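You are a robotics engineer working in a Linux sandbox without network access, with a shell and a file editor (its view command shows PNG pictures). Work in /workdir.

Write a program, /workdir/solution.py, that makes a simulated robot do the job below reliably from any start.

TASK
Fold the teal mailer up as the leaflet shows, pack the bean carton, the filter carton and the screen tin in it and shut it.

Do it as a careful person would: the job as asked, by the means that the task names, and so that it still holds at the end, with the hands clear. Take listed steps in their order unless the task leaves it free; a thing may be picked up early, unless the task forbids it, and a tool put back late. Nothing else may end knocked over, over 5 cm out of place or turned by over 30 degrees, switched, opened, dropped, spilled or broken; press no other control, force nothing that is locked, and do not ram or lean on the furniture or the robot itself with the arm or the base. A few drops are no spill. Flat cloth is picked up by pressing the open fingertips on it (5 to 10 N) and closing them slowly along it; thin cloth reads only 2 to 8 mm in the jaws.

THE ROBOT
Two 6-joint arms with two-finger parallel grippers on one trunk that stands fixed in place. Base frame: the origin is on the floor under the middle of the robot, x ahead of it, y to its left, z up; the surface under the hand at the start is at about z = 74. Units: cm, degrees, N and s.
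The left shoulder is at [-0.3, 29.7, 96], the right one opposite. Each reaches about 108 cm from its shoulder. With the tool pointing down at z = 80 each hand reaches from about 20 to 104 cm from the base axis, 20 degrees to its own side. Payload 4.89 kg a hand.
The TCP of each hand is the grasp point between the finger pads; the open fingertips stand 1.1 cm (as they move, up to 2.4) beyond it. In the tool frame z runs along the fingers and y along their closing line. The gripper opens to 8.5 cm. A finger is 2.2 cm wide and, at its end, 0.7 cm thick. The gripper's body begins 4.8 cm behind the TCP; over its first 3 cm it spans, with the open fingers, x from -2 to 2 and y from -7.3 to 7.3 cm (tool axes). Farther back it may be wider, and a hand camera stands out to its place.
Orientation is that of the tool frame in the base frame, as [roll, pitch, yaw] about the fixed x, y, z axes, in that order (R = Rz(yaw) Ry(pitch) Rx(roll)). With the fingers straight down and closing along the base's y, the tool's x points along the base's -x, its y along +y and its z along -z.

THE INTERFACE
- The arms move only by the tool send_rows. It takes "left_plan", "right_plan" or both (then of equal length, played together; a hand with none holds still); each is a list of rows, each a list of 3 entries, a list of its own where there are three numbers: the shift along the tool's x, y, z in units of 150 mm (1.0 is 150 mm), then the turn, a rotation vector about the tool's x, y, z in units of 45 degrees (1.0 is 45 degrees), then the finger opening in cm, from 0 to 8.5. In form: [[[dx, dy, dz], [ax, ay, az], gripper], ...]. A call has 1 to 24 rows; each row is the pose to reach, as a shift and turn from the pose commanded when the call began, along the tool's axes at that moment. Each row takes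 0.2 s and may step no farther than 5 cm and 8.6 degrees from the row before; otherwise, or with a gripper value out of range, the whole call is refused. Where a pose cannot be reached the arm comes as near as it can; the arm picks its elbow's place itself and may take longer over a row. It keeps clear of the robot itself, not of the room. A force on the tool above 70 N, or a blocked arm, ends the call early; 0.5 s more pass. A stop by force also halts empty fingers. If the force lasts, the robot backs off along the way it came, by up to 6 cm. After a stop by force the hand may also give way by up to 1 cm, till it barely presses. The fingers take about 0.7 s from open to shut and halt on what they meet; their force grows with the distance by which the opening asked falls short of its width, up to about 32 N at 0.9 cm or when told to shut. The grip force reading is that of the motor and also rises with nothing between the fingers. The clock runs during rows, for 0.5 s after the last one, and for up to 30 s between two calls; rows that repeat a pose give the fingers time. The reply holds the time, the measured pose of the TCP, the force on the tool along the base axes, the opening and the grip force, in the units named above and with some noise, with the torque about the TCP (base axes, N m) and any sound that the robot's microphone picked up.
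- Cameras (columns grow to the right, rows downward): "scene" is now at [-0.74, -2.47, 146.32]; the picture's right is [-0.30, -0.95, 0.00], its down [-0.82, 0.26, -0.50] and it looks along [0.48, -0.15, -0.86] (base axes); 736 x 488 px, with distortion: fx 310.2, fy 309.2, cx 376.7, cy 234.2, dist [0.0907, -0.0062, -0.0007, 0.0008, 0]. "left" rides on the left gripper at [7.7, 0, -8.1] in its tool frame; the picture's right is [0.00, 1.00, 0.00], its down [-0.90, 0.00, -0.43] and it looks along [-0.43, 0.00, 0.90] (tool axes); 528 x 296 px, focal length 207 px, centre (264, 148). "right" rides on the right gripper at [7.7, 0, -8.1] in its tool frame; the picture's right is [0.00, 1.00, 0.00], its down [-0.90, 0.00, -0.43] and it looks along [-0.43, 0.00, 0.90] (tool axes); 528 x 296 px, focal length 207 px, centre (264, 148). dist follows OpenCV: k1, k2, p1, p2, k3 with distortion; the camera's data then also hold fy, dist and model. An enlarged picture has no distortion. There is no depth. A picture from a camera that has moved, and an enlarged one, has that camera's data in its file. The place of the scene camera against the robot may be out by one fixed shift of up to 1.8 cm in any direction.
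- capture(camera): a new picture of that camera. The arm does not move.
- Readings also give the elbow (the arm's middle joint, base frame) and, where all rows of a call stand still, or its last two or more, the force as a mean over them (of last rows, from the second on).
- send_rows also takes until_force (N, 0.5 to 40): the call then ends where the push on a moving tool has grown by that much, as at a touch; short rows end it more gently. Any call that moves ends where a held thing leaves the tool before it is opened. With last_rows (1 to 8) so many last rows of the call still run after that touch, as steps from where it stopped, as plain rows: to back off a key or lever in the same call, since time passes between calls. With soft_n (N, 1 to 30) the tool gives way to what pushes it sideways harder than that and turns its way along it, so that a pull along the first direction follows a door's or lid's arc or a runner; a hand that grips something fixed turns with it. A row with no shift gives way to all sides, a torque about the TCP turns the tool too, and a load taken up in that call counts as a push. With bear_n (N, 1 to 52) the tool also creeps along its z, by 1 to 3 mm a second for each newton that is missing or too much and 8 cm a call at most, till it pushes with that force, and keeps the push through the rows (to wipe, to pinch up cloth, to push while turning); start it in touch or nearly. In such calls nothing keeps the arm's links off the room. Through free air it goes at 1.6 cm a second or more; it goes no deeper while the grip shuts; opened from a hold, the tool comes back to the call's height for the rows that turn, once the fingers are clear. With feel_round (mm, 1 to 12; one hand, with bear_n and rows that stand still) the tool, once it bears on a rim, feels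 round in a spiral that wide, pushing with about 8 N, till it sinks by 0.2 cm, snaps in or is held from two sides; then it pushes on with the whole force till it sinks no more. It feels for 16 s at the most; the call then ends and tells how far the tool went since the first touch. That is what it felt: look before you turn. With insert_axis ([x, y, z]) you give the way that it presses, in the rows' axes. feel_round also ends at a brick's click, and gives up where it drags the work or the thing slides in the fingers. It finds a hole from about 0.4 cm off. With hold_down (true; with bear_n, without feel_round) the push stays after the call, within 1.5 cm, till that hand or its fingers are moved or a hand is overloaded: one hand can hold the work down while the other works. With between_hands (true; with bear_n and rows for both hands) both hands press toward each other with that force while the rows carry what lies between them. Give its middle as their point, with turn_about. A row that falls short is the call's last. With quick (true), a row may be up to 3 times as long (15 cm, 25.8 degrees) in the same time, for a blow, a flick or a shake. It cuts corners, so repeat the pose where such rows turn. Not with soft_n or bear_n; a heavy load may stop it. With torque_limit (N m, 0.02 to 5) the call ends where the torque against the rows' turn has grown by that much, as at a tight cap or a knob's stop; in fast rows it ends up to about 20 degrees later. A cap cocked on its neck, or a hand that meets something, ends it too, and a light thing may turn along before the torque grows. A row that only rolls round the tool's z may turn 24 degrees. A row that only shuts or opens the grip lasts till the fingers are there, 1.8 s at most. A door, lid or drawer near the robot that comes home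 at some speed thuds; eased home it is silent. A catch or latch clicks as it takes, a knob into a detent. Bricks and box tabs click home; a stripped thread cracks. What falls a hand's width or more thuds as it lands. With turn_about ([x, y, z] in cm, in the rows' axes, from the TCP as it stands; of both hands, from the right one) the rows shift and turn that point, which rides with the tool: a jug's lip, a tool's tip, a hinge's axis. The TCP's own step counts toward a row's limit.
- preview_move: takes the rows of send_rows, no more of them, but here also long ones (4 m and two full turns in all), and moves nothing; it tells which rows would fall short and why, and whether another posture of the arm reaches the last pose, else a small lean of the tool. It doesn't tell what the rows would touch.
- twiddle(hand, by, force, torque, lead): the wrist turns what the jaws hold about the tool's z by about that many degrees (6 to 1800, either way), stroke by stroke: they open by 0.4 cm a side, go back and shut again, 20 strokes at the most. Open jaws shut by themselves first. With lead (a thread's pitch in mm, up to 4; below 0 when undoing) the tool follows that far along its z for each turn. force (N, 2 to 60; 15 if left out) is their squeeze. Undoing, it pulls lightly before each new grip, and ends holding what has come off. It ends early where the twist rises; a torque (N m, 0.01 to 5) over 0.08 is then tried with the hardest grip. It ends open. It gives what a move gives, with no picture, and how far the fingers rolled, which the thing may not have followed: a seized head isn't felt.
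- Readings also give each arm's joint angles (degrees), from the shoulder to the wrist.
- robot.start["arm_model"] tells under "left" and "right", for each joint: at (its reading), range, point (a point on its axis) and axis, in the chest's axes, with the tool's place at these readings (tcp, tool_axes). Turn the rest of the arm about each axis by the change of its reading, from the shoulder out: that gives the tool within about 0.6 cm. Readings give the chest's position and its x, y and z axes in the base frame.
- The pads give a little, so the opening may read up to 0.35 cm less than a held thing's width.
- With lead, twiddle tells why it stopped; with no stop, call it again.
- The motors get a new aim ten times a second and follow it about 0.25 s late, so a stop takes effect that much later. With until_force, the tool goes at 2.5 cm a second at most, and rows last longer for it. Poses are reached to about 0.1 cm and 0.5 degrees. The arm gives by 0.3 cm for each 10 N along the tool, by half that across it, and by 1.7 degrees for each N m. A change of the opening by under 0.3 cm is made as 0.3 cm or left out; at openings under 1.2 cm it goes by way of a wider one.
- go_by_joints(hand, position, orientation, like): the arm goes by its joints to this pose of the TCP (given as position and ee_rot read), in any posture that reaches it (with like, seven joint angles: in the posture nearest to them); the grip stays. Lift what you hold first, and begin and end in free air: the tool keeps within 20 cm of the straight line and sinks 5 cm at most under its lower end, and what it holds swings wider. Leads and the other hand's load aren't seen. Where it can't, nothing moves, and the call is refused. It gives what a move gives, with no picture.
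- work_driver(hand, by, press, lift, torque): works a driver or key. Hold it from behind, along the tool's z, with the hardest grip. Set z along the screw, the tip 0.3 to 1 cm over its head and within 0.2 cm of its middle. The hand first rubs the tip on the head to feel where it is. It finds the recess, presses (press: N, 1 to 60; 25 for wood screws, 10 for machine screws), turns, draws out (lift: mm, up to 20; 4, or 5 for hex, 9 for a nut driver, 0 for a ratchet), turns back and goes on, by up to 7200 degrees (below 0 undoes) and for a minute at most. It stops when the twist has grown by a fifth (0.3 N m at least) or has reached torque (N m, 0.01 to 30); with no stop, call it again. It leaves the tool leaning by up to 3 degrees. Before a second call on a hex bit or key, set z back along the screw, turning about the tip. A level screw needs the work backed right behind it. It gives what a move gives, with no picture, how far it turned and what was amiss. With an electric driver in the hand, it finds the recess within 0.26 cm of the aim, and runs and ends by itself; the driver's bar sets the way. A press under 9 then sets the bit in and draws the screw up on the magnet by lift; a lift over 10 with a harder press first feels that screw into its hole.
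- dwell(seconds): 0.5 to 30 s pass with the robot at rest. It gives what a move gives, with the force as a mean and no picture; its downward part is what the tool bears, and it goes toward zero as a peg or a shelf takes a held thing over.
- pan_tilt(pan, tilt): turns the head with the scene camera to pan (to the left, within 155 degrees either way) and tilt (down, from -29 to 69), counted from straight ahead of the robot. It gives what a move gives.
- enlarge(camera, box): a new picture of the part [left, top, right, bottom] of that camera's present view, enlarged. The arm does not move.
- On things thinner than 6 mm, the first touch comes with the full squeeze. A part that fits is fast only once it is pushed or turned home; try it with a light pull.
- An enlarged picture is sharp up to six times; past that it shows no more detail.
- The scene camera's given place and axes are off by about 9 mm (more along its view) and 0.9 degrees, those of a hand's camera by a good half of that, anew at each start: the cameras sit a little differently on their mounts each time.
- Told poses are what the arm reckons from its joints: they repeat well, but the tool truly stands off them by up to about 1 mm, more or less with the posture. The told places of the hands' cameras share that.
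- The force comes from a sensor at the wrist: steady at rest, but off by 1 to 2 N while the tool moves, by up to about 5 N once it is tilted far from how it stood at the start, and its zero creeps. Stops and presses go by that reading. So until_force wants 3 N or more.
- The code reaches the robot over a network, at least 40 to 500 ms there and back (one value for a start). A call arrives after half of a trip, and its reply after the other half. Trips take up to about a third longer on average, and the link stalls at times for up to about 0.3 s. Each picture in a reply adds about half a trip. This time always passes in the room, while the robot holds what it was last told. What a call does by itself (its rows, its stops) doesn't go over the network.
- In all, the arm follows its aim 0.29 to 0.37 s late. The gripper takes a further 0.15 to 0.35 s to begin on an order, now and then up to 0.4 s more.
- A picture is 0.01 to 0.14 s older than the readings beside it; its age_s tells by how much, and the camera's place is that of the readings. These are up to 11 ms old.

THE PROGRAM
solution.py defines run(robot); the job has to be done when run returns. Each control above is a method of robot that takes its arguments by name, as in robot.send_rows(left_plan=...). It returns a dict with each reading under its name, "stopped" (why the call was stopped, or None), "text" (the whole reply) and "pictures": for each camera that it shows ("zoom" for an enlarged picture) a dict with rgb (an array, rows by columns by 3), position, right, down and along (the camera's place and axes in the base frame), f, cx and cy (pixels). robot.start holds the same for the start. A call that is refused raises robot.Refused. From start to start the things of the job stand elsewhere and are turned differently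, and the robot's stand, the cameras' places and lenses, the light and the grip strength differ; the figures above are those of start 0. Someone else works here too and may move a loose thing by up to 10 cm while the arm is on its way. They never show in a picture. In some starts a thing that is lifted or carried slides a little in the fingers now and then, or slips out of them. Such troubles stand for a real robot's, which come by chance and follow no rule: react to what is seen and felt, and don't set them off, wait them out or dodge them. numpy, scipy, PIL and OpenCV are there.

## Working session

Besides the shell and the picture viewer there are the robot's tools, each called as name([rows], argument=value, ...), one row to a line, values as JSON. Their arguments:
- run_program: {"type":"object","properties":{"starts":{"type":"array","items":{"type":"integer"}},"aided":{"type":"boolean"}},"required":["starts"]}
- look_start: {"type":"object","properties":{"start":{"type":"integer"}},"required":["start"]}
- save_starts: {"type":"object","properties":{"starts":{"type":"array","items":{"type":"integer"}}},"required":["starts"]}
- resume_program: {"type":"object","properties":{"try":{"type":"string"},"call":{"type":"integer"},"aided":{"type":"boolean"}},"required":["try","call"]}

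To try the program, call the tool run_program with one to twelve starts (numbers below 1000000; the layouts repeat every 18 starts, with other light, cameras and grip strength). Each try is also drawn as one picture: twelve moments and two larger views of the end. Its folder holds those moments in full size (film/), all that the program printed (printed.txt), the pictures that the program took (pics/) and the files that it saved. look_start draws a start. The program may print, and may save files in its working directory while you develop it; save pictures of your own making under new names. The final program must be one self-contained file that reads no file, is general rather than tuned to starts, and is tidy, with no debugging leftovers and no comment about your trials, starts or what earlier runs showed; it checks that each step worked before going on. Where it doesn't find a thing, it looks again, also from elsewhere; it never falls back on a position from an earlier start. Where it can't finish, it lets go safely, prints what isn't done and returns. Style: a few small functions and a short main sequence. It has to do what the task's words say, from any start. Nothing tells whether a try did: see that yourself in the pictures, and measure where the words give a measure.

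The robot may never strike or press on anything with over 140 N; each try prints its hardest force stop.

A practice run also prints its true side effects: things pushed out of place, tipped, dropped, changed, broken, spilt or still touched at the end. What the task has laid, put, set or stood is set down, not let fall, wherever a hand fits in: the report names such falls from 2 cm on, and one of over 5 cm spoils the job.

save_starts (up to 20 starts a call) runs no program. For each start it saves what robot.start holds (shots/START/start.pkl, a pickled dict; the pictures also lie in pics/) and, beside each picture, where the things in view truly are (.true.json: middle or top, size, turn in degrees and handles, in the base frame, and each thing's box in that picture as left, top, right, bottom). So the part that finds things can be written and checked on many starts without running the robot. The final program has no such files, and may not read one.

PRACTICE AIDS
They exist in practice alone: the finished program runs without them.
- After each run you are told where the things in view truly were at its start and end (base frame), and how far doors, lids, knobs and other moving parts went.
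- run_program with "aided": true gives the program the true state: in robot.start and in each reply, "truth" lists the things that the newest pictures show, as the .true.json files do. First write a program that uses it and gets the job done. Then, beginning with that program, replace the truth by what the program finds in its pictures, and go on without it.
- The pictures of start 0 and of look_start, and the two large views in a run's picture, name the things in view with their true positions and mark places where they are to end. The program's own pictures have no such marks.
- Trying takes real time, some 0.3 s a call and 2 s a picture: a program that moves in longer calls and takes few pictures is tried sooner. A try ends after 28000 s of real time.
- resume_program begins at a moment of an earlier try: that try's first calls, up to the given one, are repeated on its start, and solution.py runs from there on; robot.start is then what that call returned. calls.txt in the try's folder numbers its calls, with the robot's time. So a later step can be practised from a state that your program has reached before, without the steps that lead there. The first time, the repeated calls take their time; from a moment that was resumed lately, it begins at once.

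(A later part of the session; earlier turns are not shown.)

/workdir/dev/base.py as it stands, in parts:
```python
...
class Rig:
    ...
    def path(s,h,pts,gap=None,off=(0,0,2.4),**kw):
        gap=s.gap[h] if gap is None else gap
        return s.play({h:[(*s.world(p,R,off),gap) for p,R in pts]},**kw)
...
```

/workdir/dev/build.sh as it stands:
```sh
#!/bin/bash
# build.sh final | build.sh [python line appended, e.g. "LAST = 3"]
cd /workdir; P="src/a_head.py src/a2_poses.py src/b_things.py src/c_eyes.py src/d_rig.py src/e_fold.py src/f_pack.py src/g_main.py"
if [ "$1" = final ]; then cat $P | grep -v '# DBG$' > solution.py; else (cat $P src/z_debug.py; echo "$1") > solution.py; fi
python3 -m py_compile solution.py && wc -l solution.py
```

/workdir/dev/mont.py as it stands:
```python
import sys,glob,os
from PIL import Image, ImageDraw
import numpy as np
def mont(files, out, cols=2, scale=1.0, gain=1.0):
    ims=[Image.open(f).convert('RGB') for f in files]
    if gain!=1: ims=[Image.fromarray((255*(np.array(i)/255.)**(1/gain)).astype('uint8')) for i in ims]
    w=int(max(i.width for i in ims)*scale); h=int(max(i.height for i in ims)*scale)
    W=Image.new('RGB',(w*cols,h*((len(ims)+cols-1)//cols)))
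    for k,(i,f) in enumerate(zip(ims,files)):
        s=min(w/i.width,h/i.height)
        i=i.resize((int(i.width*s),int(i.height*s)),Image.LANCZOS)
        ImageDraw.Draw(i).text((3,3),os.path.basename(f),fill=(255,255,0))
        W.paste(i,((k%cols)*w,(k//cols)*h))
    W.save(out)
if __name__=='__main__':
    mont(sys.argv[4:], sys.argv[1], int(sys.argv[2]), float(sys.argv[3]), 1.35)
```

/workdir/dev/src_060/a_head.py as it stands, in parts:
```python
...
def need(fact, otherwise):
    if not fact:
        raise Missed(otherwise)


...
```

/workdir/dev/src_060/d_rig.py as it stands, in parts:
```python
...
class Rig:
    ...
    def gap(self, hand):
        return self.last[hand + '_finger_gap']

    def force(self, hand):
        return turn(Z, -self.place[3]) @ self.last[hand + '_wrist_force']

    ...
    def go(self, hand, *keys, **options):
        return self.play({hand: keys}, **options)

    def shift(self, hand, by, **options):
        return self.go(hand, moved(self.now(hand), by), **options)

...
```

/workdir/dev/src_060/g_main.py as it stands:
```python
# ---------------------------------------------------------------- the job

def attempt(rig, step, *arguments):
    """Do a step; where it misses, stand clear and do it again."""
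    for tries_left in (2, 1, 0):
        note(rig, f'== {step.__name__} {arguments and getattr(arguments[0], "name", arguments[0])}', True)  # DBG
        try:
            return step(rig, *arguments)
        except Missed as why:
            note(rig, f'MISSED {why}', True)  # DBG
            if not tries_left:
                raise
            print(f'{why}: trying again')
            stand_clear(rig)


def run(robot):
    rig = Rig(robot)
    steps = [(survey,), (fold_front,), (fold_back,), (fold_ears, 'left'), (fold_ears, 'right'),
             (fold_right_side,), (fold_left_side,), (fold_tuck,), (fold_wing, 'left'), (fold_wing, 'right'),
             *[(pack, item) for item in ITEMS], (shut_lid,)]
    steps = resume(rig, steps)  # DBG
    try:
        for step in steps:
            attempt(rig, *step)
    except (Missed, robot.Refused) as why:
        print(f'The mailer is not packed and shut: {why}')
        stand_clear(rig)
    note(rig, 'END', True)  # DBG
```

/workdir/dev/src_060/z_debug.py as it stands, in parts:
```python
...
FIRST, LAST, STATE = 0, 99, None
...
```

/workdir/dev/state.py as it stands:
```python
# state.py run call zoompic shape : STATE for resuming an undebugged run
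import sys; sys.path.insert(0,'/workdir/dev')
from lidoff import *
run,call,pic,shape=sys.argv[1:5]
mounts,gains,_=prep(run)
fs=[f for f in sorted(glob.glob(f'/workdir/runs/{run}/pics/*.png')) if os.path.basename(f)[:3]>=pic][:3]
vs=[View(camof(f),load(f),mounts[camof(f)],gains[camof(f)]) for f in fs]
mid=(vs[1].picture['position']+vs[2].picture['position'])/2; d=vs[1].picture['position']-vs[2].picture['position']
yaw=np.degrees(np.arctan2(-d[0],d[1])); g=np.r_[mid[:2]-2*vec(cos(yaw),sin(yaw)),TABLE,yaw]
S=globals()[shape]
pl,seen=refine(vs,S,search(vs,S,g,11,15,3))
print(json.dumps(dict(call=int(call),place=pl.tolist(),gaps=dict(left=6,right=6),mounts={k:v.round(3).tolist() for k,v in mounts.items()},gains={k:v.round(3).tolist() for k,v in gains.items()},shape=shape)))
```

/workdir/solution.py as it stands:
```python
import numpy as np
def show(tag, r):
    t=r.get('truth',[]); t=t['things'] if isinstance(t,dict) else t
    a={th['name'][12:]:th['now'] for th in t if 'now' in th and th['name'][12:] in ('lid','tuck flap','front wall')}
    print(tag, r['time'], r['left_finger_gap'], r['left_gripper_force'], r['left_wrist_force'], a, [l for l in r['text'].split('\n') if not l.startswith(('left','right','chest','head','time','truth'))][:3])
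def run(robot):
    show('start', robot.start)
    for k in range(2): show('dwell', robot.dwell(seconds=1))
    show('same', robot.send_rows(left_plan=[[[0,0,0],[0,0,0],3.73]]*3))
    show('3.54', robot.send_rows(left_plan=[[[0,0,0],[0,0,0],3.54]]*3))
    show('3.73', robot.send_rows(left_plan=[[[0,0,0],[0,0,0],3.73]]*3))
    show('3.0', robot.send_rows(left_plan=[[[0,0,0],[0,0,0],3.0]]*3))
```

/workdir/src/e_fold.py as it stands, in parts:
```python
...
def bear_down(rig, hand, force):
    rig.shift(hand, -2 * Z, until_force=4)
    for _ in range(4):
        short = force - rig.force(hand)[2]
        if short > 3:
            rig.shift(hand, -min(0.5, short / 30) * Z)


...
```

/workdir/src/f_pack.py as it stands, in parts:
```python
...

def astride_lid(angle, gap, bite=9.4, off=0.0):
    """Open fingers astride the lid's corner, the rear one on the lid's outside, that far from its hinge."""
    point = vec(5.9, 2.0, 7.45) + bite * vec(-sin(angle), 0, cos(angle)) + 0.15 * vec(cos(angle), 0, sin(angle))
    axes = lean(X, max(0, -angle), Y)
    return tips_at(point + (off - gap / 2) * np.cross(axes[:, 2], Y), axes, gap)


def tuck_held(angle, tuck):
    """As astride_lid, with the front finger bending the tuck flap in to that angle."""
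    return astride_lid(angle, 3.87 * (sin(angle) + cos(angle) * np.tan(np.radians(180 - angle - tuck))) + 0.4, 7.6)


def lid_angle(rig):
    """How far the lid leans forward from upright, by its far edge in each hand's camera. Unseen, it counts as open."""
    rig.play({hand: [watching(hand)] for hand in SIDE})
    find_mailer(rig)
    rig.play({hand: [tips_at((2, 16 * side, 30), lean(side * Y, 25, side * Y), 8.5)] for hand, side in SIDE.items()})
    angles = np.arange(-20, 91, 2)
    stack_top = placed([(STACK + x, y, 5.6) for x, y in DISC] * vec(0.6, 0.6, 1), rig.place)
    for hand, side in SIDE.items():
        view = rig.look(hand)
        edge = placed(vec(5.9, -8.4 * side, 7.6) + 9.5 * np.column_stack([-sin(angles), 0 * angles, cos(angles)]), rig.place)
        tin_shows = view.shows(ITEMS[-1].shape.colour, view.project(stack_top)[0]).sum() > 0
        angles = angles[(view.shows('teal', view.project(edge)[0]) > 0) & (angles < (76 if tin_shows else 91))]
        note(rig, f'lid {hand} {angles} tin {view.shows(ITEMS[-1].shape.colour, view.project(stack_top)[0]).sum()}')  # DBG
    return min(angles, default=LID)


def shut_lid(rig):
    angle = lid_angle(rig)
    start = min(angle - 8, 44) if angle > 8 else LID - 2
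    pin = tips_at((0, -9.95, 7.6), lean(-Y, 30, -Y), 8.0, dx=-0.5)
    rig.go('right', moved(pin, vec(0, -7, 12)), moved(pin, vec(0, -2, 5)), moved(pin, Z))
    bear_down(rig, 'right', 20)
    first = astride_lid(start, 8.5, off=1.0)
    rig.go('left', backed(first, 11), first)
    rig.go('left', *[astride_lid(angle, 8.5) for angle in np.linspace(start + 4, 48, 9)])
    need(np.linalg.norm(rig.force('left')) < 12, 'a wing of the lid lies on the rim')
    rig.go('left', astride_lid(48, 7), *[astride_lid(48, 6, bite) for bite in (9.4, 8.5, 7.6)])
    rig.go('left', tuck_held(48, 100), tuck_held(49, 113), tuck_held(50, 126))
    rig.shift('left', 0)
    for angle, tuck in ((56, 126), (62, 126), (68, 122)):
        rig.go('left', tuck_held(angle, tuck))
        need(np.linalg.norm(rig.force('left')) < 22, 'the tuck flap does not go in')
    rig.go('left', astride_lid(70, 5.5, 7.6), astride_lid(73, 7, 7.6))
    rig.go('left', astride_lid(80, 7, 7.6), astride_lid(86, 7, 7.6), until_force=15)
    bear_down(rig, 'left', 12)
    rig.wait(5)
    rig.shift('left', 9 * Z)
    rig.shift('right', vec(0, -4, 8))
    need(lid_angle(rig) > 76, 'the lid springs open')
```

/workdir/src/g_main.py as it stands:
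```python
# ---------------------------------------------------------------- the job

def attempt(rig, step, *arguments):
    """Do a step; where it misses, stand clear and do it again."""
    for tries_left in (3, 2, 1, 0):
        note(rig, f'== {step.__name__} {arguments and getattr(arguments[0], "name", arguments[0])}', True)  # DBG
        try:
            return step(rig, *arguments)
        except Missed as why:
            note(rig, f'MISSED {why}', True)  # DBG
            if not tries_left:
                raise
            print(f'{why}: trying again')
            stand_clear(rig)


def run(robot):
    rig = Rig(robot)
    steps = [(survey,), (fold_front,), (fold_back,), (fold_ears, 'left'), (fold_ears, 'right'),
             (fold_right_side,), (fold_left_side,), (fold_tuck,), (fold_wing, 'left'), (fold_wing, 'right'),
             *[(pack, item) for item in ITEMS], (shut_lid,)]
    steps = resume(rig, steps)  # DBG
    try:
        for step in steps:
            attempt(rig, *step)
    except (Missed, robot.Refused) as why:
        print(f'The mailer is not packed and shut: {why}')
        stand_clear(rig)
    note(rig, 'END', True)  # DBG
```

resume_program(try="069_start212", call=395, aided=true)

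```text
start 212: the program ran to its end; ended at 708 s after 6 calls; force stops 0; side effects: gift box lid is still touched; gift box flap is still touched; gift box right side is still touched; gift box right roll is still touched; picture: runs/073_start212/film.png
truly, at the start (base frame, cm): teal mailer middle [45.3, 11.8, 74.1], turned -85.0 degrees; bean carton middle [70.0, -27.3, 74.9], turned 141.0 degrees; teal mailer inside top [45.7, 11.9, 74.3], turned -85.0 degrees; filter carton middle [58.4, -16.4, 74.8], turned 18.0 degrees; screen tin middle [48.2, -20.7, 74.8], turned 115.0 degrees; brew glass middle [65.1, -38.5, 79.0], turned -90.0 degrees; coffee flask middle [55.1, -38.6, 77.9], turned -90.0 degrees; water tank middle [65.1, -47.7, 79.6], turned -90.0 degrees; teal mailer left back ear middle [53.5, 24.8, 74.1], turned to 0.0 degrees (shut 90.0, open 0.0); teal mailer back wall middle [54.8, 12.7, 74.1], turned to -0.0 degrees (shut 90.0, open 0.0); glass rack middle [65.1, -43.1, 75.7], turned -90.0 degrees; teal mailer left outer wall middle [44.0, 25.3, 74.1], turned to -0.0 degrees (shut 90.0, open 0.0); teal mailer left lid wing middle [63.1, 24.9, 74.1], turned to 0.0 degrees (shut 90.0, open 0.0); teal mailer left wall top middle [43.7, 29.2, 74.1], turned to 0.0 degrees (shut 90.0, open 0.0); teal mailer lid middle [64.1, 13.6, 74.1], turned to -0.0 degrees (shut 90.0, open 0.0); teal mailer left inner wall middle [43.3, 33.1, 74.1], turned to 0.0 degrees (shut 90.0, open 0.0)
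truly, at the end (base frame, cm): teal mailer middle [45.1, 12.4, 74.1], turned -82.0 degrees; teal mailer right wall top middle [46.4, 3.0, 81.5], turned to 82.5 degrees (shut 90.0, open 0.0); teal mailer right lid wing middle [45.7, 3.9, 81.8], turned to 95.6 degrees (shut 90.0, open 0.0); teal mailer right outer wall middle [46.5, 2.6, 77.8], turned to 90.3 degrees (shut 90.0, open 0.0); teal mailer right inner wall middle [46.4, 3.4, 77.9], turned to 96.9 degrees (shut 90.0, open 0.0); teal mailer tuck flap middle [39.8, 11.6, 83.8], turned to 100.6 degrees (shut 90.0, open 0.0); teal mailer lid middle [45.8, 12.5, 84.2], turned to 60.4 degrees (shut 90.0, open 0.0); teal mailer right front ear middle [43.3, 2.5, 77.6], turned to 90.0 degrees (shut 90.0, open 0.0); teal mailer left lid wing middle [43.3, 20.6, 81.8], turned to 95.9 degrees (shut 90.0, open 0.0); teal mailer left wall top middle [43.7, 21.8, 81.5], turned to 81.8 degrees (shut 90.0, open 0.0); teal mailer front wall middle [39.3, 11.5, 77.8], turned to 91.1 degrees (shut 90.0, open 0.0); teal mailer left inner wall middle [43.7, 21.4, 78.0], turned to 97.6 degrees (shut 90.0, open 0.0); teal mailer left outer wall middle [43.6, 22.1, 77.8], turned to 89.7 degrees (shut 90.0, open 0.0); teal mailer back wall middle [50.8, 13.2, 77.8], turned to 91.0 degrees (shut 90.0, open 0.0); flask funnel middle [45.1, -38.6, 74.8], turned -90.0 degrees; coffee flask middle [55.1, -38.6, 77.9], turned -90.0 degrees
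truly, parts that move: teal mailer left back ear turns from 90 (shut) to 0 (open) degrees: 0 at the start, 0 to 0 on the way, 0 at the end; teal mailer back wall turns from 90 (shut) to 0 (open) degrees: -0 at the start, -0 to 91.1 on the way, 91 at the end; teal mailer left outer wall turns from 90 (shut) to 0 (open) degrees: -0 at the start, -0 to 89.7 on the way, 89.7 at the end; teal mailer left lid wing turns from 90 (shut) to 0 (open) degrees: 0 at the start, 0 to 96 on the way, 95.9 at the end; teal mailer left wall top turns from 90 (shut) to 0 (open) degrees: 0 at the start, 0 to 81.8 on the way, 81.8 at the end; teal mailer lid turns from 90 (shut) to 0 (open) degrees: -0 at the start, -0 to 60.4 on the way, 60.4 at the end; teal mailer left inner wall turns from 90 (shut) to 0 (open) degrees: 0 at the start, 0 to 97.7 on the way, 97.6 at the end; teal mailer right wall top turns from 90 (shut) to 0 (open) degrees: 82.5 at the start, 82.5 to 82.5 on the way, 82.5 at the end
start 698.0 4.52 18.1 [-2.7, -0.2, 8.2] {'tuck flap': 100.7, 'lid': 60.4, 'front wall': 91.1} []
dwell 699.7 4.45 22.3 [-3.7, -0.3, 9.4] {'tuck flap': 100.7, 'lid': 60.3, 'front wall': 91.1} []
dwell 701.3 4.45 22.4 [-3.8, -0.3, 9.2] {'tuck flap': 100.7, 'lid': 60.3, 'front wall': 91.1} []
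same 702.7 4.45 22.3 [-3.7, -0.3, 9.1] {'tuck flap': 100.7, 'lid': 60.3, 'front wall': 91.1} []
3.54 704.2 4.45 22.0 [-3.6, -0.2, 9.5] {'tuck flap': 100.7, 'lid': 60.3, 'front wall': 91.1} []
3.73 706.0 4.1 10.0 [-4.5, -0.3, 6.3] {'tuck flap': 100.7, 'lid': 60.3, 'front wall': 91.0} []
3.0 707.5 4.06 23.2 [-5.7, 0.3, 9.0] {'tuck flap': 100.6, 'lid': 60.4, 'front wall': 91.1} []
```

```bash
cd /workdir; python - <<'EOF'
from PIL import Image
import sys,glob,os; sys.path.insert(0,'/workdir/dev')
from mont import mont
fs=[]
for s in range(209,221):
    P=sorted(glob.glob(f'/workdir/runs/069_start{s}/pics/*_zoom.png'))
    n=P[-2] if s!=212 else [p for p in P if '425_' in p][0]
    im=Image.open(n).crop((190,30,550,340)); f=f'/tmp/{s}.png'; im.save(f); fs.append(f)
mont(fs,'/tmp/m.png',4,1.0,1.35)
for s in (209,217):
    print(s,' '.join(os.path.basename(p)[:-4] for p in sorted(glob.glob(f'/workdir/runs/069_start{s}/pics/*.png'))[-34:]))
EOF
```

```text
209 327_right 328_right 330_zoom 331_right 337_right 344_right 347_zoom 348_left 349_right 351_zoom 352_right 353_right 355_zoom 356_right 366_zoom 367_left 368_right 370_zoom 371_right 372_right 374_zoom 375_right 381_right 387_right 391_zoom 392_left 393_right 395_left 396_right 421_zoom 422_left 423_right 425_left 426_right
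217 320_right 321_right 323_zoom 324_right 331_right 337_right 340_zoom 341_left 342_right 344_zoom 345_right 346_right 348_zoom 349_right 359_zoom 360_left 361_right 363_zoom 364_right 365_right 367_zoom 368_right 375_right 381_right 384_zoom 385_left 386_right 388_left 389_right 414_zoom 415_left 416_right 418_left 419_right
```

View /tmp/m.png

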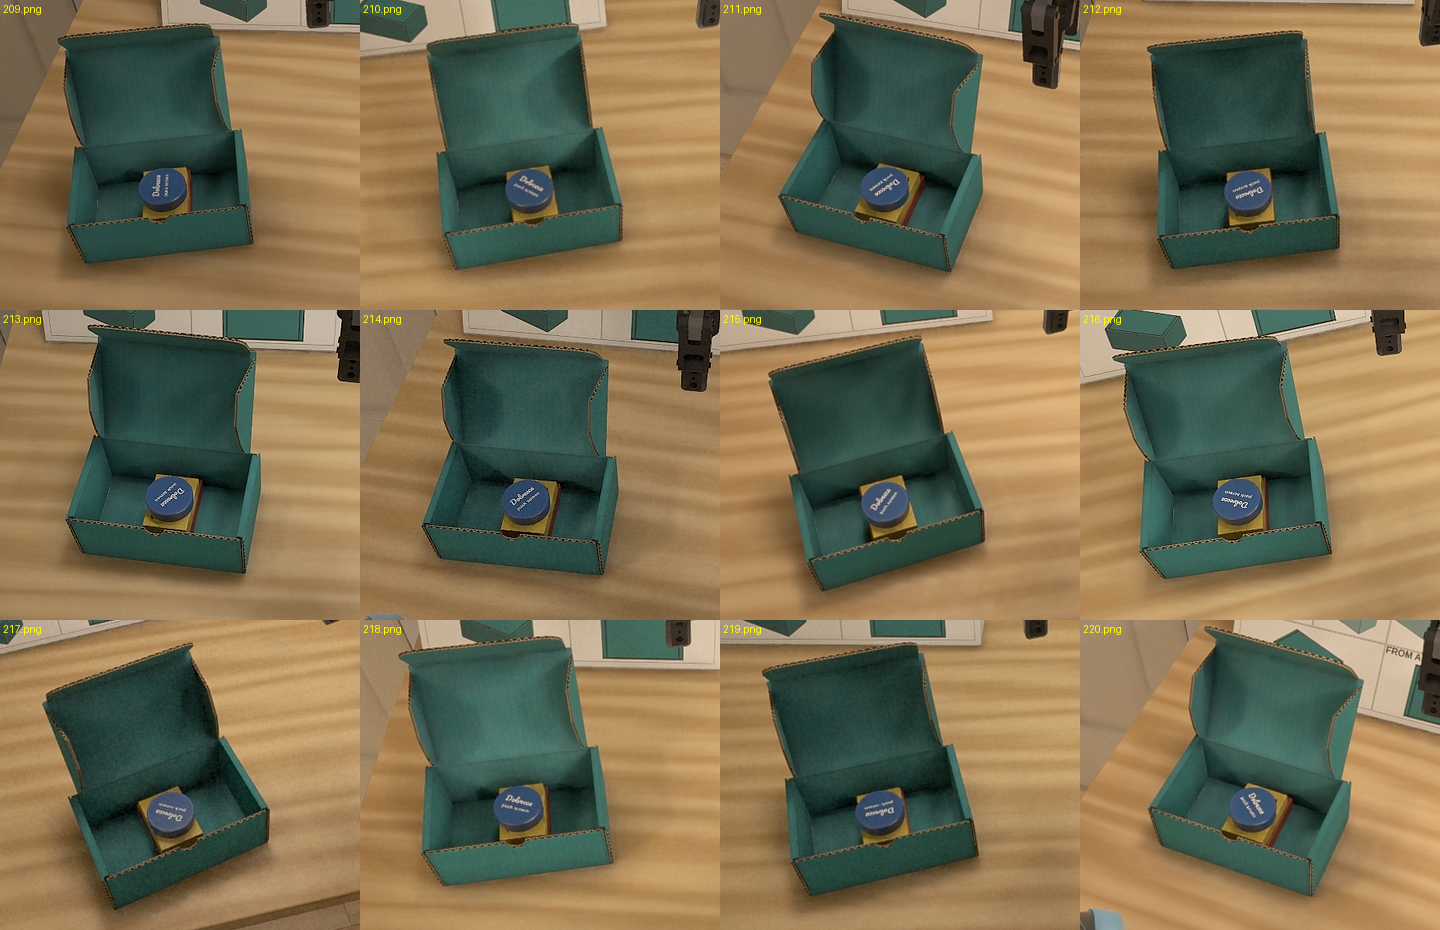

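```bash
cd /workdir; R=runs/069_start; python dev/mont.py /tmp/m.png 4 0.66 ${R}209/pics/{352_right,356_right,371_right,375_right}.png ${R}217/pics/{345_right,349_right,364_right,368_right}.png ${R}212/pics/{354_right,358_right,366_right,380_right}.png; sed -n '305,330p' ${R}212/calls.txt | awk '{printf "%s:%s:%s ", $1,$2,substr($4,1,3)}'
```

```text
305:577.6:enl 306:577.9:cap 307:578.2:cap 308:581.7:sen 309:581.9:enl 310:582.3:cap 311:582.9:cap 312:584.7:sen 313:584.9:enl 314:585.2:cap 315:586.5:sen 316:589.1:sen 317:590.6:sen 318:591.5:sen 319:593.0:sen 320:597.0:sen 321:598.5:sen 322:598.7:cap 323:599.7:sen 324:599.9:cap 325:602.2:sen 326:603.5:sen 327:604.9:sen 328:608.0:sen 329:609.0:sen 330:609.1:enl 
```

View /tmp/m.png

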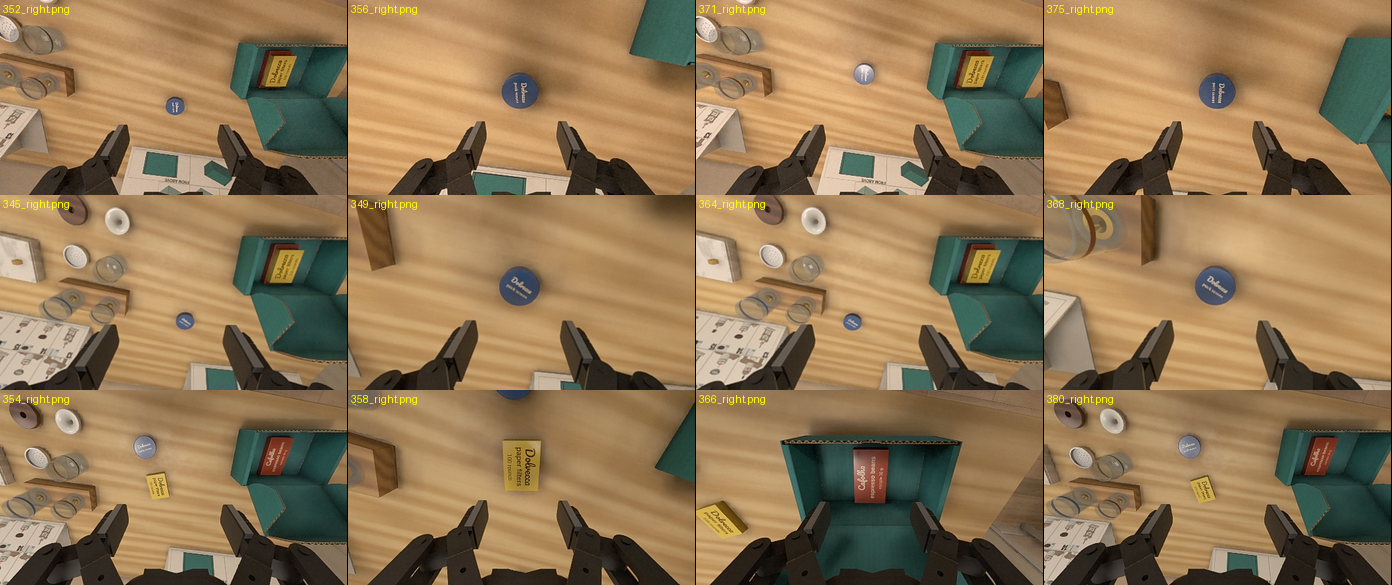

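```bash
cd /workdir; python - <<'EOF'
p='src/f_pack.py'; s=open(p).read()
a=s.index('def tuck_held('); b=s.index('def lid_angle(')
s=s[:a]+s[b:]
a=s.index("    rig.go('left', astride_lid(48, 7), *[astride_lid(48, 6, bite)"); b=s.index("    bear_down(rig, 'left', 12)")
s=s[:a]+'''    tuck_in(rig)
    rig.go('left', astride_lid(80, 7), astride_lid(86, 7), until_force=15)
'''+s[b:]
s=s.replace("def astride_lid(angle, gap, bite=9.4, off=0.0):","def astride_lid(angle, gap, bite=7.6, off=0.0):")
s=s.replace("first = astride_lid(start, 8.5, off=1.0)","first = astride_lid(start, 8.5, 9.4, off=1.0)")
s=s.replace("[astride_lid(angle, 8.5) for angle in","[astride_lid(angle, 8.5, 9.4) for angle in")
s=s.replace("def shut_lid(rig):",'''def tuck_in(rig):
    """Bend the tuck flap under the half shut lid with the front finger, and lead it in behind the front wall."""
    rig.go('left', astride_lid(48, 7, 9.4), *[astride_lid(48, 6, bite) for bite in (9.4, 8.5, 7.6)])
    rig.go('left', astride_lid(48, 4.9), astride_lid(49, 4.15), astride_lid(50, 3.55))
    rig.shift('left', 0)
    for angle in (56, 62, 68):
        rig.go('left', astride_lid(angle, 3.55))
        # A flap that lands on the wall, or outside it, pushes the fingers up or apart.
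        need(np.linalg.norm(rig.force('left')) < 22 and rig.gap('left') < 4.25, 'the tuck flap does not go in')
    rig.go('left', astride_lid(70, 5.5), astride_lid(73, 7))


def shut_lid(rig):''')
open(p,'w').write(s)
p='src/g_main.py'; s=open(p).read()
s=s.replace("for tries_left in (3, 2, 1, 0):","for tries_left in reversed(range(6)):")
open(p,'w').write(s)
EOF
sed -n '/- shutting/,$p' src/f_pack.py
S=$(python dev/state.py 069_start212 395 425 BOX | sed 's/"left": 6, "right": 6/"left": 3.73, "right": 8/'); dev/build.sh "FIRST=13; STATE=$S
_r=resume
def resume(rig, steps):
    s=_r(rig,steps); stand_clear(rig); return s"
```

```text
# ---------------------------------------------------------------- shutting

def astride_lid(angle, gap, bite=7.6, off=0.0):
    """Open fingers astride the lid's corner, the rear one on the lid's outside, that far from its hinge."""
    point = vec(5.9, 2.0, 7.45) + bite * vec(-sin(angle), 0, cos(angle)) + 0.15 * vec(cos(angle), 0, sin(angle))
    axes = lean(X, max(0, -angle), Y)
    return tips_at(point + (off - gap / 2) * np.cross(axes[:, 2], Y), axes, gap)


def lid_angle(rig):
    """How far the lid leans forward from upright, by its far edge in each hand's camera. Unseen, it counts as open."""
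    rig.play({hand: [watching(hand)] for hand in SIDE})
    find_mailer(rig)
    rig.play({hand: [tips_at((2, 16 * side, 30), lean(side * Y, 25, side * Y), 8.5)] for hand, side in SIDE.items()})
    angles = np.arange(-20, 91, 2)
    stack_top = placed([(STACK + x, y, 5.6) for x, y in DISC] * vec(0.6, 0.6, 1), rig.place)
    for hand, side in SIDE.items():
        view = rig.look(hand)
        edge = placed(vec(5.9, -8.4 * side, 7.6) + 9.5 * np.column_stack([-sin(angles), 0 * angles, cos(angles)]), rig.place)
        tin_shows = view.shows(ITEMS[-1].shape.colour, view.project(stack_top)[0]).sum() > 0
        angles = angles[(view.shows('teal', view.project(edge)[0]) > 0) & (angles < (76 if tin_shows else 91))]
        note(rig, f'lid {hand} {angles} tin {view.shows(ITEMS[-1].shape.colour, view.project(stack_top)[0]).sum()}')  # DBG
    return min(angles, default=LID)


def tuck_in(rig):
    """Bend the tuck flap under the half shut lid with the front finger, and lead it in behind the front wall."""
    rig.go('left', astride_lid(48, 7, 9.4), *[astride_lid(48, 6, bite) for bite in (9.4, 8.5, 7.6)])
    rig.go('left', astride_lid(48, 4.9), astride_lid(49, 4.15), astride_lid(50, 3.55))
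    rig.shift('left', 0)
    for angle in (56, 62, 68):
        rig.go('left', astride_lid(angle, 3.55))
        # A flap that lands on the wall, or outside it, pushes the fingers up or apart.
        need(np.linalg.norm(rig.force('left')) < 22 and rig.gap('left') < 4.25, 'the tuck flap does not go in')
    rig.go('left', astride_lid(70, 5.5), astride_lid(73, 7))


def shut_lid(rig):
    angle = lid_angle(rig)
    start = min(angle - 8, 44) if angle > 8 else LID - 2
    pin = tips_at((0, -9.95, 7.6), lean(-Y, 30, -Y), 8.0, dx=-0.5)
    rig.go('right', moved(pin, vec(0, -7, 12)), moved(pin, vec(0, -2, 5)), moved(pin, Z))
    bear_down(rig, 'right', 20)
    first = astride_lid(start, 8.5, 9.4, off=1.0)
    rig.go('left', backed(first, 11), first)
    rig.go('left', *[astride_lid(angle, 8.5, 9.4) for angle in np.linspace(start + 4, 48, 9)])
    need(np.linalg.norm(rig.force('left')) < 12, 'a wing of the lid lies on the rim')
    tuck_in(rig)
    rig.go('left', astride_lid(80, 7), astride_lid(86, 7), until_force=15)
    bear_down(rig, 'left', 12)
    rig.wait(5)
    rig.shift('left', 9 * Z)
    rig.shift('right', vec(0, -4, 8))
    need(lid_angle(rig) > 76, 'the lid springs open')


1130 solution.py
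```

resume_program(try="069_start212", call=395, aided=true)

```text
start 212: the program ran to its end; ended at 751 s after 42 calls; force stops 0; side effects: none; picture: runs/074_start212/film.png
truly, at the start (base frame, cm): teal mailer middle [45.3, 11.8, 74.1], turned -85.0 degrees; bean carton middle [70.0, -27.3, 74.9], turned 141.0 degrees; teal mailer inside top [45.7, 11.9, 74.3], turned -85.0 degrees; filter carton middle [58.4, -16.4, 74.8], turned 18.0 degrees; screen tin middle [48.2, -20.7, 74.8], turned 115.0 degrees; brew glass middle [65.1, -38.5, 79.0], turned -90.0 degrees; coffee flask middle [55.1, -38.6, 77.9], turned -90.0 degrees; water tank middle [65.1, -47.7, 79.6], turned -90.0 degrees; teal mailer left back ear middle [53.5, 24.8, 74.1], turned to 0.0 degrees (shut 90.0, open 0.0); teal mailer back wall middle [54.8, 12.7, 74.1], turned to -0.0 degrees (shut 90.0, open 0.0); glass rack middle [65.1, -43.1, 75.7], turned -90.0 degrees; teal mailer left outer wall middle [44.0, 25.3, 74.1], turned to -0.0 degrees (shut 90.0, open 0.0); teal mailer left lid wing middle [63.1, 24.9, 74.1], turned to 0.0 degrees (shut 90.0, open 0.0); teal mailer left wall top middle [43.7, 29.2, 74.1], turned to 0.0 degrees (shut 90.0, open 0.0); teal mailer lid middle [64.1, 13.6, 74.1], turned to -0.0 degrees (shut 90.0, open 0.0); teal mailer left inner wall middle [43.3, 33.1, 74.1], turned to 0.0 degrees (shut 90.0, open 0.0)
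truly, at the end (base frame, cm): teal mailer left wall top middle [43.6, 21.8, 81.5], turned to 82.0 degrees (shut 90.0, open 0.0); teal mailer right wall top middle [46.4, 3.0, 81.5], turned to 82.7 degrees (shut 90.0, open 0.0); teal mailer left lid wing middle [43.9, 20.8, 78.5], turned to 95.9 degrees (shut 90.0, open 0.0); teal mailer right lid wing middle [46.4, 4.1, 78.5], turned to 95.5 degrees (shut 90.0, open 0.0); teal mailer left outer wall middle [43.6, 22.2, 77.8], turned to 89.7 degrees (shut 90.0, open 0.0); teal mailer right outer wall middle [46.5, 2.7, 77.8], turned to 89.7 degrees (shut 90.0, open 0.0); teal mailer left inner wall middle [43.7, 21.5, 77.9], turned to 97.4 degrees (shut 90.0, open 0.0); teal mailer right inner wall middle [46.4, 3.4, 77.9], turned to 96.6 degrees (shut 90.0, open 0.0); teal mailer lid middle [45.1, 12.4, 81.2], turned to 91.3 degrees (shut 90.0, open 0.0); teal mailer back wall middle [50.8, 13.3, 77.8], turned to 91.0 degrees (shut 90.0, open 0.0); teal mailer front wall middle [39.2, 11.6, 77.8], turned to 89.3 degrees (shut 90.0, open 0.0); teal mailer tuck flap middle [39.5, 11.6, 77.7], turned to 88.4 degrees (shut 90.0, open 0.0)
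truly, parts that move: teal mailer left back ear turns from 90 (shut) to 0 (open) degrees: 0 at the start, 0 to 0 on the way, 0 at the end; teal mailer back wall turns from 90 (shut) to 0 (open) degrees: -0 at the start, -0 to 91.1 on the way, 91 at the end; teal mailer left outer wall turns from 90 (shut) to 0 (open) degrees: -0 at the start, -0 to 89.7 on the way, 89.7 at the end; teal mailer left lid wing turns from 90 (shut) to 0 (open) degrees: 0 at the start, 0 to 96 on the way, 95.9 at the end; teal mailer left wall top turns from 90 (shut) to 0 (open) degrees: 0 at the start, 0 to 82 on the way, 82 at the end; teal mailer lid turns from 90 (shut) to 0 (open) degrees: -0 at the start, -0 to 91.3 on the way, 91.3 at the end; teal mailer left inner wall turns from 90 (shut) to 0 (open) degrees: 0 at the start, 0 to 97.7 on the way, 97.4 at the end; teal mailer right wall top turns from 90 (shut) to 0 (open) degrees: 82.5 at the start, 82.5 to 82.7 on the way, 82.7 at the end
```

```bash
cd /workdir; grep -v STATE runs/074_start212/log.txt | grep -E 'lid right|tuck_in|shut_lid:|let_go' | sed -E 's/(liw|low|lwt|riw|row|rwt|lbe|rbe|lfe|rfe|llw|rlw|bw)=[0-9]+ //g; s/@.*//' | cut -c1-130 | head -24
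```

```text
397 t700 let_go:412 l [-2.81  2.04 11.33] F[-0.1 -0.4  1.4] g6.51  | fw=91 l=54 tf=83 
398 t702 let_go:413 l [-2.83  2.05 19.98] F[-0.3 -0.4  0.2] g6.51  | fw=91 l=30 tf=70 
399 t704 let_go:412 r [  0.19 -10.67   7.11] F[-0.5 -1.5  0.5] g8.5  | fw=91 l=30 tf=70 
400 t705 let_go:413 r [  0.   -15.    14.27] F[-0.6 -1.9 -0.2] g8.5  | fw=91 l=30 tf=70 
# 408 lid right [32 34 36 38 40 42 44 46 48 50 52 54 56 58 60 62 64 66 68 70 72 74 76 78 80 82 84 86 88 90] tin -18 | fw=91 l=30 t
409 t714 shut_lid:1045 r [ -0.05 -10.46   8.35] F[-0.4 -0.9  1.3] g8.03  | fw=91 l=30 tf=70 
413 t720 shut_lid:1048 l [-1.12  1.97 16.15] F[-0.2 -0.4  1.2] g8.5  | fw=91 l=30 tf=71 
414 t722 shut_lid:1049 l [-5.16  1.97 13.89] F[ 0.7 -0.6  1.5] g8.5  | fw=91 l=46 tf=70 
415 t724 tuck_in:1031 l [-2.7   2.03 12.75] F[-0.2 -0.9  2.6] g6.08  | fw=91 l=46 tf=81 
416 t725 tuck_in:1032 l [-1.58  2.   12.63] F[-0.3 -0.3  3.3] g3.71  | fw=91 l=46 tf=114 
417 t727 tuck_in:1033 l [-1.61  2.01 12.59] F[-0.4  0.3  3.5] g3.67  | fw=91 l=47 tf=114 
418 t728 tuck_in:1035 l [-2.11  2.01 11.98] F[-0.8 -2.3  5.3] g3.67  | fw=91 l=53 tf=112 
419 t729 tuck_in:1035 l [-2.51  2.   11.38] F[-2.4 -0.1  5.4] g3.67  | fw=91 l=58 tf=110 
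420 t730 tuck_in:1035 l [-2.89  2.02 10.68] F[-2.1 -1.6  5.2] g3.71  | fw=91 l=65 tf=107 
421 t731 tuck_in:1038 l [-4.8   2.04  9.84] F[-0.  -0.7  0.6] g6.98  | fw=90 l=71 tf=104 
422 t733 shut_lid:1052 l [-5.14  2.04  8.23] F[-0.3 -1.7  2.9] g6.98  | fw=90 l=83 tf=96 
427 t743 shut_lid:1054 dwell   | fw=89 l=91 tf=88 
428 t744 shut_lid:1055 l [-5.13  2.05 15.53] F[ 0.3 -0.7  0. ] g6.98  | fw=89 l=91 tf=88 
429 t745 shut_lid:1056 r [  0.01 -13.55  12.98] F[-0.8  0.  -0.4] g8.0  | fw=89 l=91 tf=88 
430 t746 shut_lid:1056 r [  0.03 -14.44  14.32] F[-1.3 -0.8  0.2] g8.0  | fw=89 l=91 tf=88 
# 437 lid right [86 88 90] tin -18 | fw=89 l=91 tf=88
```

```bash
cd /workdir; python - <<'EOF'
p='src/f_pack.py'; s=open(p).read()
s=s.replace("""    rig.shift('left', 0)
    for angle in (56, 62, 68):
        rig.go('left', astride_lid(angle, 3.55))
""","""    rig.shift('left', 0)
    gap = 3.55 if rig.gap('left') > 3.85 else 3.2
    for angle in (50, 56, 62, 68):
        rig.go('left', astride_lid(angle, gap))
""")
open(p,'w').write(s)
EOF
S=$(python dev/state.py 069_start212 395 425 BOX | sed 's/"left": 6, "right": 6/"left": 3.73, "right": 8/'); dev/build.sh "FIRST=13; STATE=$S
_r=resume
def resume(rig, steps):
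    s=_r(rig,steps); stand_clear(rig); return s"; for r in 060_start85 060_start73; do grep -A1 '== shut_lid' runs/$r/log.txt | grep ^STATE | head -1 | cut -c1-24; done
cat > dev/tk.sh <<'EOF'
#!/bin/bash
grep -v STATE /workdir/runs/$1/log.txt | grep -E 'lid right|tuck_in|MISSED' | sed -E 's/(liw|low|lwt|riw|row|rwt|lbe|rbe|lfe|rfe|bw)=[0-9]+ //g; s/@.*//; s/\[([0-9-]+) [-0-9 ]*\] tin/\1 tin/' | cut -c1-130
EOF
chmod +x dev/tk.sh
```

```text
1131 solution.py
STATE {"call": 307, "pla
STATE {"call": 327, "pla
```

resume_program(try="069_start212", call=395, aided=true)

```text
start 212: the program ran to its end; ended at 756 s after 45 calls; force stops 0; side effects: none; picture: runs/075_start212/film.png
truly, at the start (base frame, cm): teal mailer middle [45.3, 11.8, 74.1], turned -85.0 degrees; bean carton middle [70.0, -27.3, 74.9], turned 141.0 degrees; teal mailer inside top [45.7, 11.9, 74.3], turned -85.0 degrees; filter carton middle [58.4, -16.4, 74.8], turned 18.0 degrees; screen tin middle [48.2, -20.7, 74.8], turned 115.0 degrees; brew glass middle [65.1, -38.5, 79.0], turned -90.0 degrees; coffee flask middle [55.1, -38.6, 77.9], turned -90.0 degrees; water tank middle [65.1, -47.7, 79.6], turned -90.0 degrees; teal mailer left back ear middle [53.5, 24.8, 74.1], turned to 0.0 degrees (shut 90.0, open 0.0); teal mailer back wall middle [54.8, 12.7, 74.1], turned to -0.0 degrees (shut 90.0, open 0.0); glass rack middle [65.1, -43.1, 75.7], turned -90.0 degrees; teal mailer left outer wall middle [44.0, 25.3, 74.1], turned to -0.0 degrees (shut 90.0, open 0.0); teal mailer left lid wing middle [63.1, 24.9, 74.1], turned to 0.0 degrees (shut 90.0, open 0.0); teal mailer left wall top middle [43.7, 29.2, 74.1], turned to 0.0 degrees (shut 90.0,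 open 0.0); teal mailer lid middle [64.1, 13.6, 74.1], turned to -0.0 degrees (shut 90.0, open 0.0); teal mailer left inner wall middle [43.3, 33.1, 74.1], turned to 0.0 degrees (shut 90.0, open 0.0)
truly, at the end (base frame, cm): teal mailer right wall top middle [46.3, 3.5, 81.5], turned to 83.1 degrees (shut 90.0, open 0.0); teal mailer left wall top middle [43.6, 22.3, 81.5], turned to 81.9 degrees (shut 90.0, open 0.0); teal mailer right lid wing middle [46.3, 4.6, 78.5], turned to 95.4 degrees (shut 90.0, open 0.0); teal mailer left lid wing middle [43.9, 21.3, 78.5], turned to 95.8 degrees (shut 90.0, open 0.0); teal mailer right outer wall middle [46.4, 3.1, 77.8], turned to 89.7 degrees (shut 90.0, open 0.0); teal mailer left outer wall middle [43.6, 22.7, 77.8], turned to 89.7 degrees (shut 90.0, open 0.0); teal mailer left inner wall middle [43.7, 21.9, 78.0], turned to 97.4 degrees (shut 90.0, open 0.0); teal mailer right inner wall middle [46.3, 3.9, 77.9], turned to 96.3 degrees (shut 90.0, open 0.0); teal mailer lid middle [45.0, 12.9, 81.2], turned to 91.3 degrees (shut 90.0, open 0.0); teal mailer back wall middle [50.8, 13.7, 77.8], turned to 91.0 degrees (shut 90.0, open 0.0); teal mailer front wall middle [39.1, 12.1, 77.8], turned to 89.3 degrees (shut 90.0, open 0.0); teal mailer tuck flap middle [39.4, 12.1, 77.7], turned to 88.4 degrees (shut 90.0, open 0.0)
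truly, parts that move: teal mailer left back ear turns from 90 (shut) to 0 (open) degrees: 0 at the start, 0 to 0 on the way, 0 at the end; teal mailer back wall turns from 90 (shut) to 0 (open) degrees: -0 at the start, -0 to 91.1 on the way, 91 at the end; teal mailer left outer wall turns from 90 (shut) to 0 (open) degrees: -0 at the start, -0 to 89.7 on the way, 89.7 at the end; teal mailer left lid wing turns from 90 (shut) to 0 (open) degrees: 0 at the start, 0 to 96 on the way, 95.8 at the end; teal mailer left wall top turns from 90 (shut) to 0 (open) degrees: 0 at the start, 0 to 81.9 on the way, 81.9 at the end; teal mailer lid turns from 90 (shut) to 0 (open) degrees: -0 at the start, -0 to 91.3 on the way, 91.3 at the end; teal mailer left inner wall turns from 90 (shut) to 0 (open) degrees: 0 at the start, 0 to 97.7 on the way, 97.4 at the end; teal mailer right wall top turns from 90 (shut) to 0 (open) degrees: 82.5 at the start, 82.5 to 83.1 on the way, 83.1 at the end
```

```bash
cd /workdir; dev/tk.sh 075_start212; S=$(grep -A1 '== shut_lid' runs/060_start85/log.txt | grep ^STATE | head -1 | cut -c7-); dev/build.sh "FIRST=13; STATE=$S"
```

```text
# 408 lid right 32 tin -18 | fw=91 llw=96 l=30 rlw=96 tf=70 
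418 t728 tuck_in:1031 l [-2.64  2.05 12.71] F[-0.9 -1.6  2. ] g6.04  | fw=91 llw=96 l=46 rlw=96 tf=80 
419 t729 tuck_in:1032 l [-1.72  2.03 12.59] F[-2.6  1.4  4.4] g3.67  | fw=91 llw=96 l=49 rlw=96 tf=110 
420 t730 tuck_in:1033 l [-1.71  2.02 12.58] F[-2.3  1.4  4.2] g3.67  | fw=91 llw=96 l=49 rlw=96 tf=110 
421 t731 tuck_in:1036 l [-1.5   2.04 12.63] F[-2.1  0.5  3.5] g3.47  | fw=91 llw=96 l=49 rlw=96 tf=114 
422 t732 tuck_in:1036 l [-1.92  2.05 12.06] F[-0.2 -1.6  4.5] g3.43  | fw=91 llw=96 l=54 rlw=96 tf=114 
423 t734 tuck_in:1036 l [-2.38  2.05 11.4 ] F[-3.2 -0.3  6. ] g3.39  | fw=91 llw=96 l=60 rlw=96 tf=113 
424 t735 tuck_in:1036 l [-2.75  2.06 10.71] F[-3.2 -0.7  7. ] g3.43  | fw=91 llw=96 l=66 rlw=96 tf=111 
425 t736 tuck_in:1039 l [-4.84  2.09  9.88] F[-0.  -0.9  1.4] g7.06  | fw=90 llw=96 l=71 rlw=95 tf=104 
426 t737 tuck_in:1039 l [-4.81  1.98  9.89] F[ 0.1 -0.4  0.6] g7.06  | fw=90 llw=96 l=71 rlw=95 tf=104 
# 440 lid right 86 tin -18 | fw=89 llw=96 l=91 rlw=95 tf=88
1128 solution.py
```

resume_program(try="060_start85", call=307, aided=true)

```text
start 85: the program ran to its end; ended at 630 s after 39 calls; force stops 0; side effects: none; picture: runs/076_start85/film.png
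truly, at the start (base frame, cm): teal mailer middle [41.1, 25.8, 74.1], turned -106.0 degrees; bean carton middle [58.8, -1.2, 74.9], turned -161.0 degrees; teal mailer inside top [41.5, 25.7, 74.3], turned -106.0 degrees; filter carton middle [36.6, -8.8, 74.8], turned 124.0 degrees; screen tin middle [50.0, -13.2, 74.8], turned 146.0 degrees; teal mailer left back ear middle [53.5, 34.8, 74.1], turned to 0.0 degrees (shut 90.0, open 0.0); teal mailer left lid wing middle [62.4, 31.5, 74.1], turned to 0.0 degrees (shut 90.0, open 0.0); brew glass middle [60.1, -28.5, 79.0], turned -90.0 degrees; teal mailer back wall middle [50.3, 23.1, 74.1], turned to -0.0 degrees (shut 90.0, open 0.0); teal mailer left outer wall middle [44.8, 38.7, 74.1], turned to -0.0 degrees (shut 90.0, open 0.0); teal mailer left wall top middle [45.9, 42.6, 74.1], turned to 0.0 degrees (shut 90.0, open 0.0); teal mailer lid middle [59.3, 20.5, 74.1], turned to -0.0 degrees (shut 90.0, open 0.0); teal mailer left inner wall middle [47.0, 46.3, 74.1], turned to 0.0 degrees (shut 90.0, open 0.0); coffee flask middle [50.1, -28.6, 77.9], turned -90.0 degrees; water tank middle [60.1, -37.7, 79.6], turned -90.0 degrees; glass rack middle [60.1, -33.1, 75.7], turned -90.0 degrees
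truly, at the end (base frame, cm): teal mailer left wall top middle [46.4, 37.1, 81.5], turned to 81.7 degrees (shut 90.0, open 0.0); teal mailer right wall top middle [44.3, 18.1, 81.5], turned to 83.4 degrees (shut 90.0, open 0.0); teal mailer left lid wing middle [46.4, 36.1, 78.5], turned to 93.4 degrees (shut 90.0, open 0.0); teal mailer right lid wing middle [44.6, 19.2, 78.5], turned to 96.0 degrees (shut 90.0, open 0.0); teal mailer left outer wall middle [46.4, 37.4, 77.8], turned to 89.7 degrees (shut 90.0, open 0.0); teal mailer right outer wall middle [44.2, 17.8, 77.8], turned to 89.7 degrees (shut 90.0, open 0.0); teal mailer left inner wall middle [46.3, 36.7, 78.0], turned to 97.7 degrees (shut 90.0, open 0.0); teal mailer right inner wall middle [44.3, 18.5, 77.9], turned to 96.0 degrees (shut 90.0, open 0.0); teal mailer right front ear middle [41.0, 18.5, 77.7], turned to 89.5 degrees (shut 90.0, open 0.0); teal mailer lid middle [45.3, 27.6, 81.2], turned to 91.3 degrees (shut 90.0, open 0.0); teal mailer back wall middle [51.1, 27.0, 77.8], turned to 91.0 degrees (shut 90.0, open 0.0); teal mailer front wall middle [39.4, 28.2, 77.8], turned to 89.3 degrees (shut 90.0, open 0.0); teal mailer tuck flap middle [39.7, 28.2, 77.7], turned to 88.4 degrees (shut 90.0, open 0.0)
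truly, parts that move: teal mailer left back ear turns from 90 (shut) to 0 (open) degrees: 0 at the start, -29.3 to 136.1 on the way, 89.5 at the end; teal mailer left lid wing turns from 90 (shut) to 0 (open) degrees: 0 at the start, -0.3 to 162.8 on the way, 93.4 at the end; teal mailer back wall turns from 90 (shut) to 0 (open) degrees: -0 at the start, -0 to 147.6 on the way, 91 at the end; teal mailer left outer wall turns from 90 (shut) to 0 (open) degrees: -0 at the start, -0 to 90.3 on the way, 89.7 at the end; teal mailer left wall top turns from 90 (shut) to 0 (open) degrees: 0 at the start, 0 to 99.7 on the way, 81.7 at the end; teal mailer lid turns from 90 (shut) to 0 (open) degrees: -0 at the start, -63.3 to 91.3 on the way, 91.3 at the end; teal mailer left inner wall turns from 90 (shut) to 0 (open) degrees: 0 at the start, 0 to 107.6 on the way, 97.7 at the end; teal mailer right inner wall turns from 90 (shut) to 0 (open) degrees: 0 at the start, 0 to 99.1 on the way, 96 at the end
```

```bash
cd /workdir; dev/tk.sh 076_start85; python - <<'EOF'
p='/workdir/src/f_pack.py'; s=open(p).read()
s=s.replace("    gap = 3.55 if rig.gap('left') > 3.85 else 3.2\n","    gap = 3.55 if rig.gap('left') > 3.85 else 3.2  # A slack pinch is tightened.\n")
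open(p,'w').write(s)
EOF
dev/build.sh final; grep -c DBG solution.py; md5sum solution.py; cp solution.py dev/final_v3.py
```

```text
# 315 lid right -20 tin 18 | llw=94 l=-32 rlw=96 tf=69 
324 t600 tuck_in:1031 l [-2.73  2.05 12.83] F[-1.1 -1.2  1.9] g6.09  | fw=90 llw=93 l=46 rlw=96 tf=80 
325 t602 tuck_in:1032 l [-1.58  2.06 12.76] F[-2.2 -1.5  2.7] g3.64  | fw=90 llw=93 l=46 rlw=96 tf=113 
326 t603 tuck_in:1033 l [-1.5   2.12 12.7 ] F[0.6 0.6 1.4] g3.71  | fw=90 llw=93 l=46 rlw=96 tf=114 
327 t604 tuck_in:1033 l [-1.58  2.12 12.65] F[-1.7  4.2  5.1] g3.71  | fw=90 llw=93 l=46 rlw=96 tf=114 
328 t606 tuck_in:1036 l [-1.5   2.13 12.63] F[-2.6  3.6  4.5] g3.71  | fw=90 llw=93 l=47 rlw=96 tf=115 
329 t607 tuck_in:1036 l [-1.84  2.13 12.19] F[-2.1  3.8 10.1] g3.64  | fw=90 llw=93 l=51 rlw=96 tf=115 
330 t608 tuck_in:1036 l [-2.29  2.1  11.52] F[-0.9  1.6  8.7] g3.57  | fw=90 llw=93 l=57 rlw=96 tf=114 
331 t609 tuck_in:1036 l [-2.62  2.14 10.84] F[-3.   4.5 10.7] g3.54  | fw=90 llw=93 l=63 rlw=96 tf=114 
332 t611 tuck_in:1039 l [-4.8   1.97  9.82] F[1.  0.5 2.3] g7.07  | fw=90 llw=93 l=70 rlw=96 tf=104 
# 346 lid right 86 tin -18 | llw=93 l=91 rlw=96 
1074 solution.py
0
818672bee50760864c46d84724ed06b7  solution.py
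```

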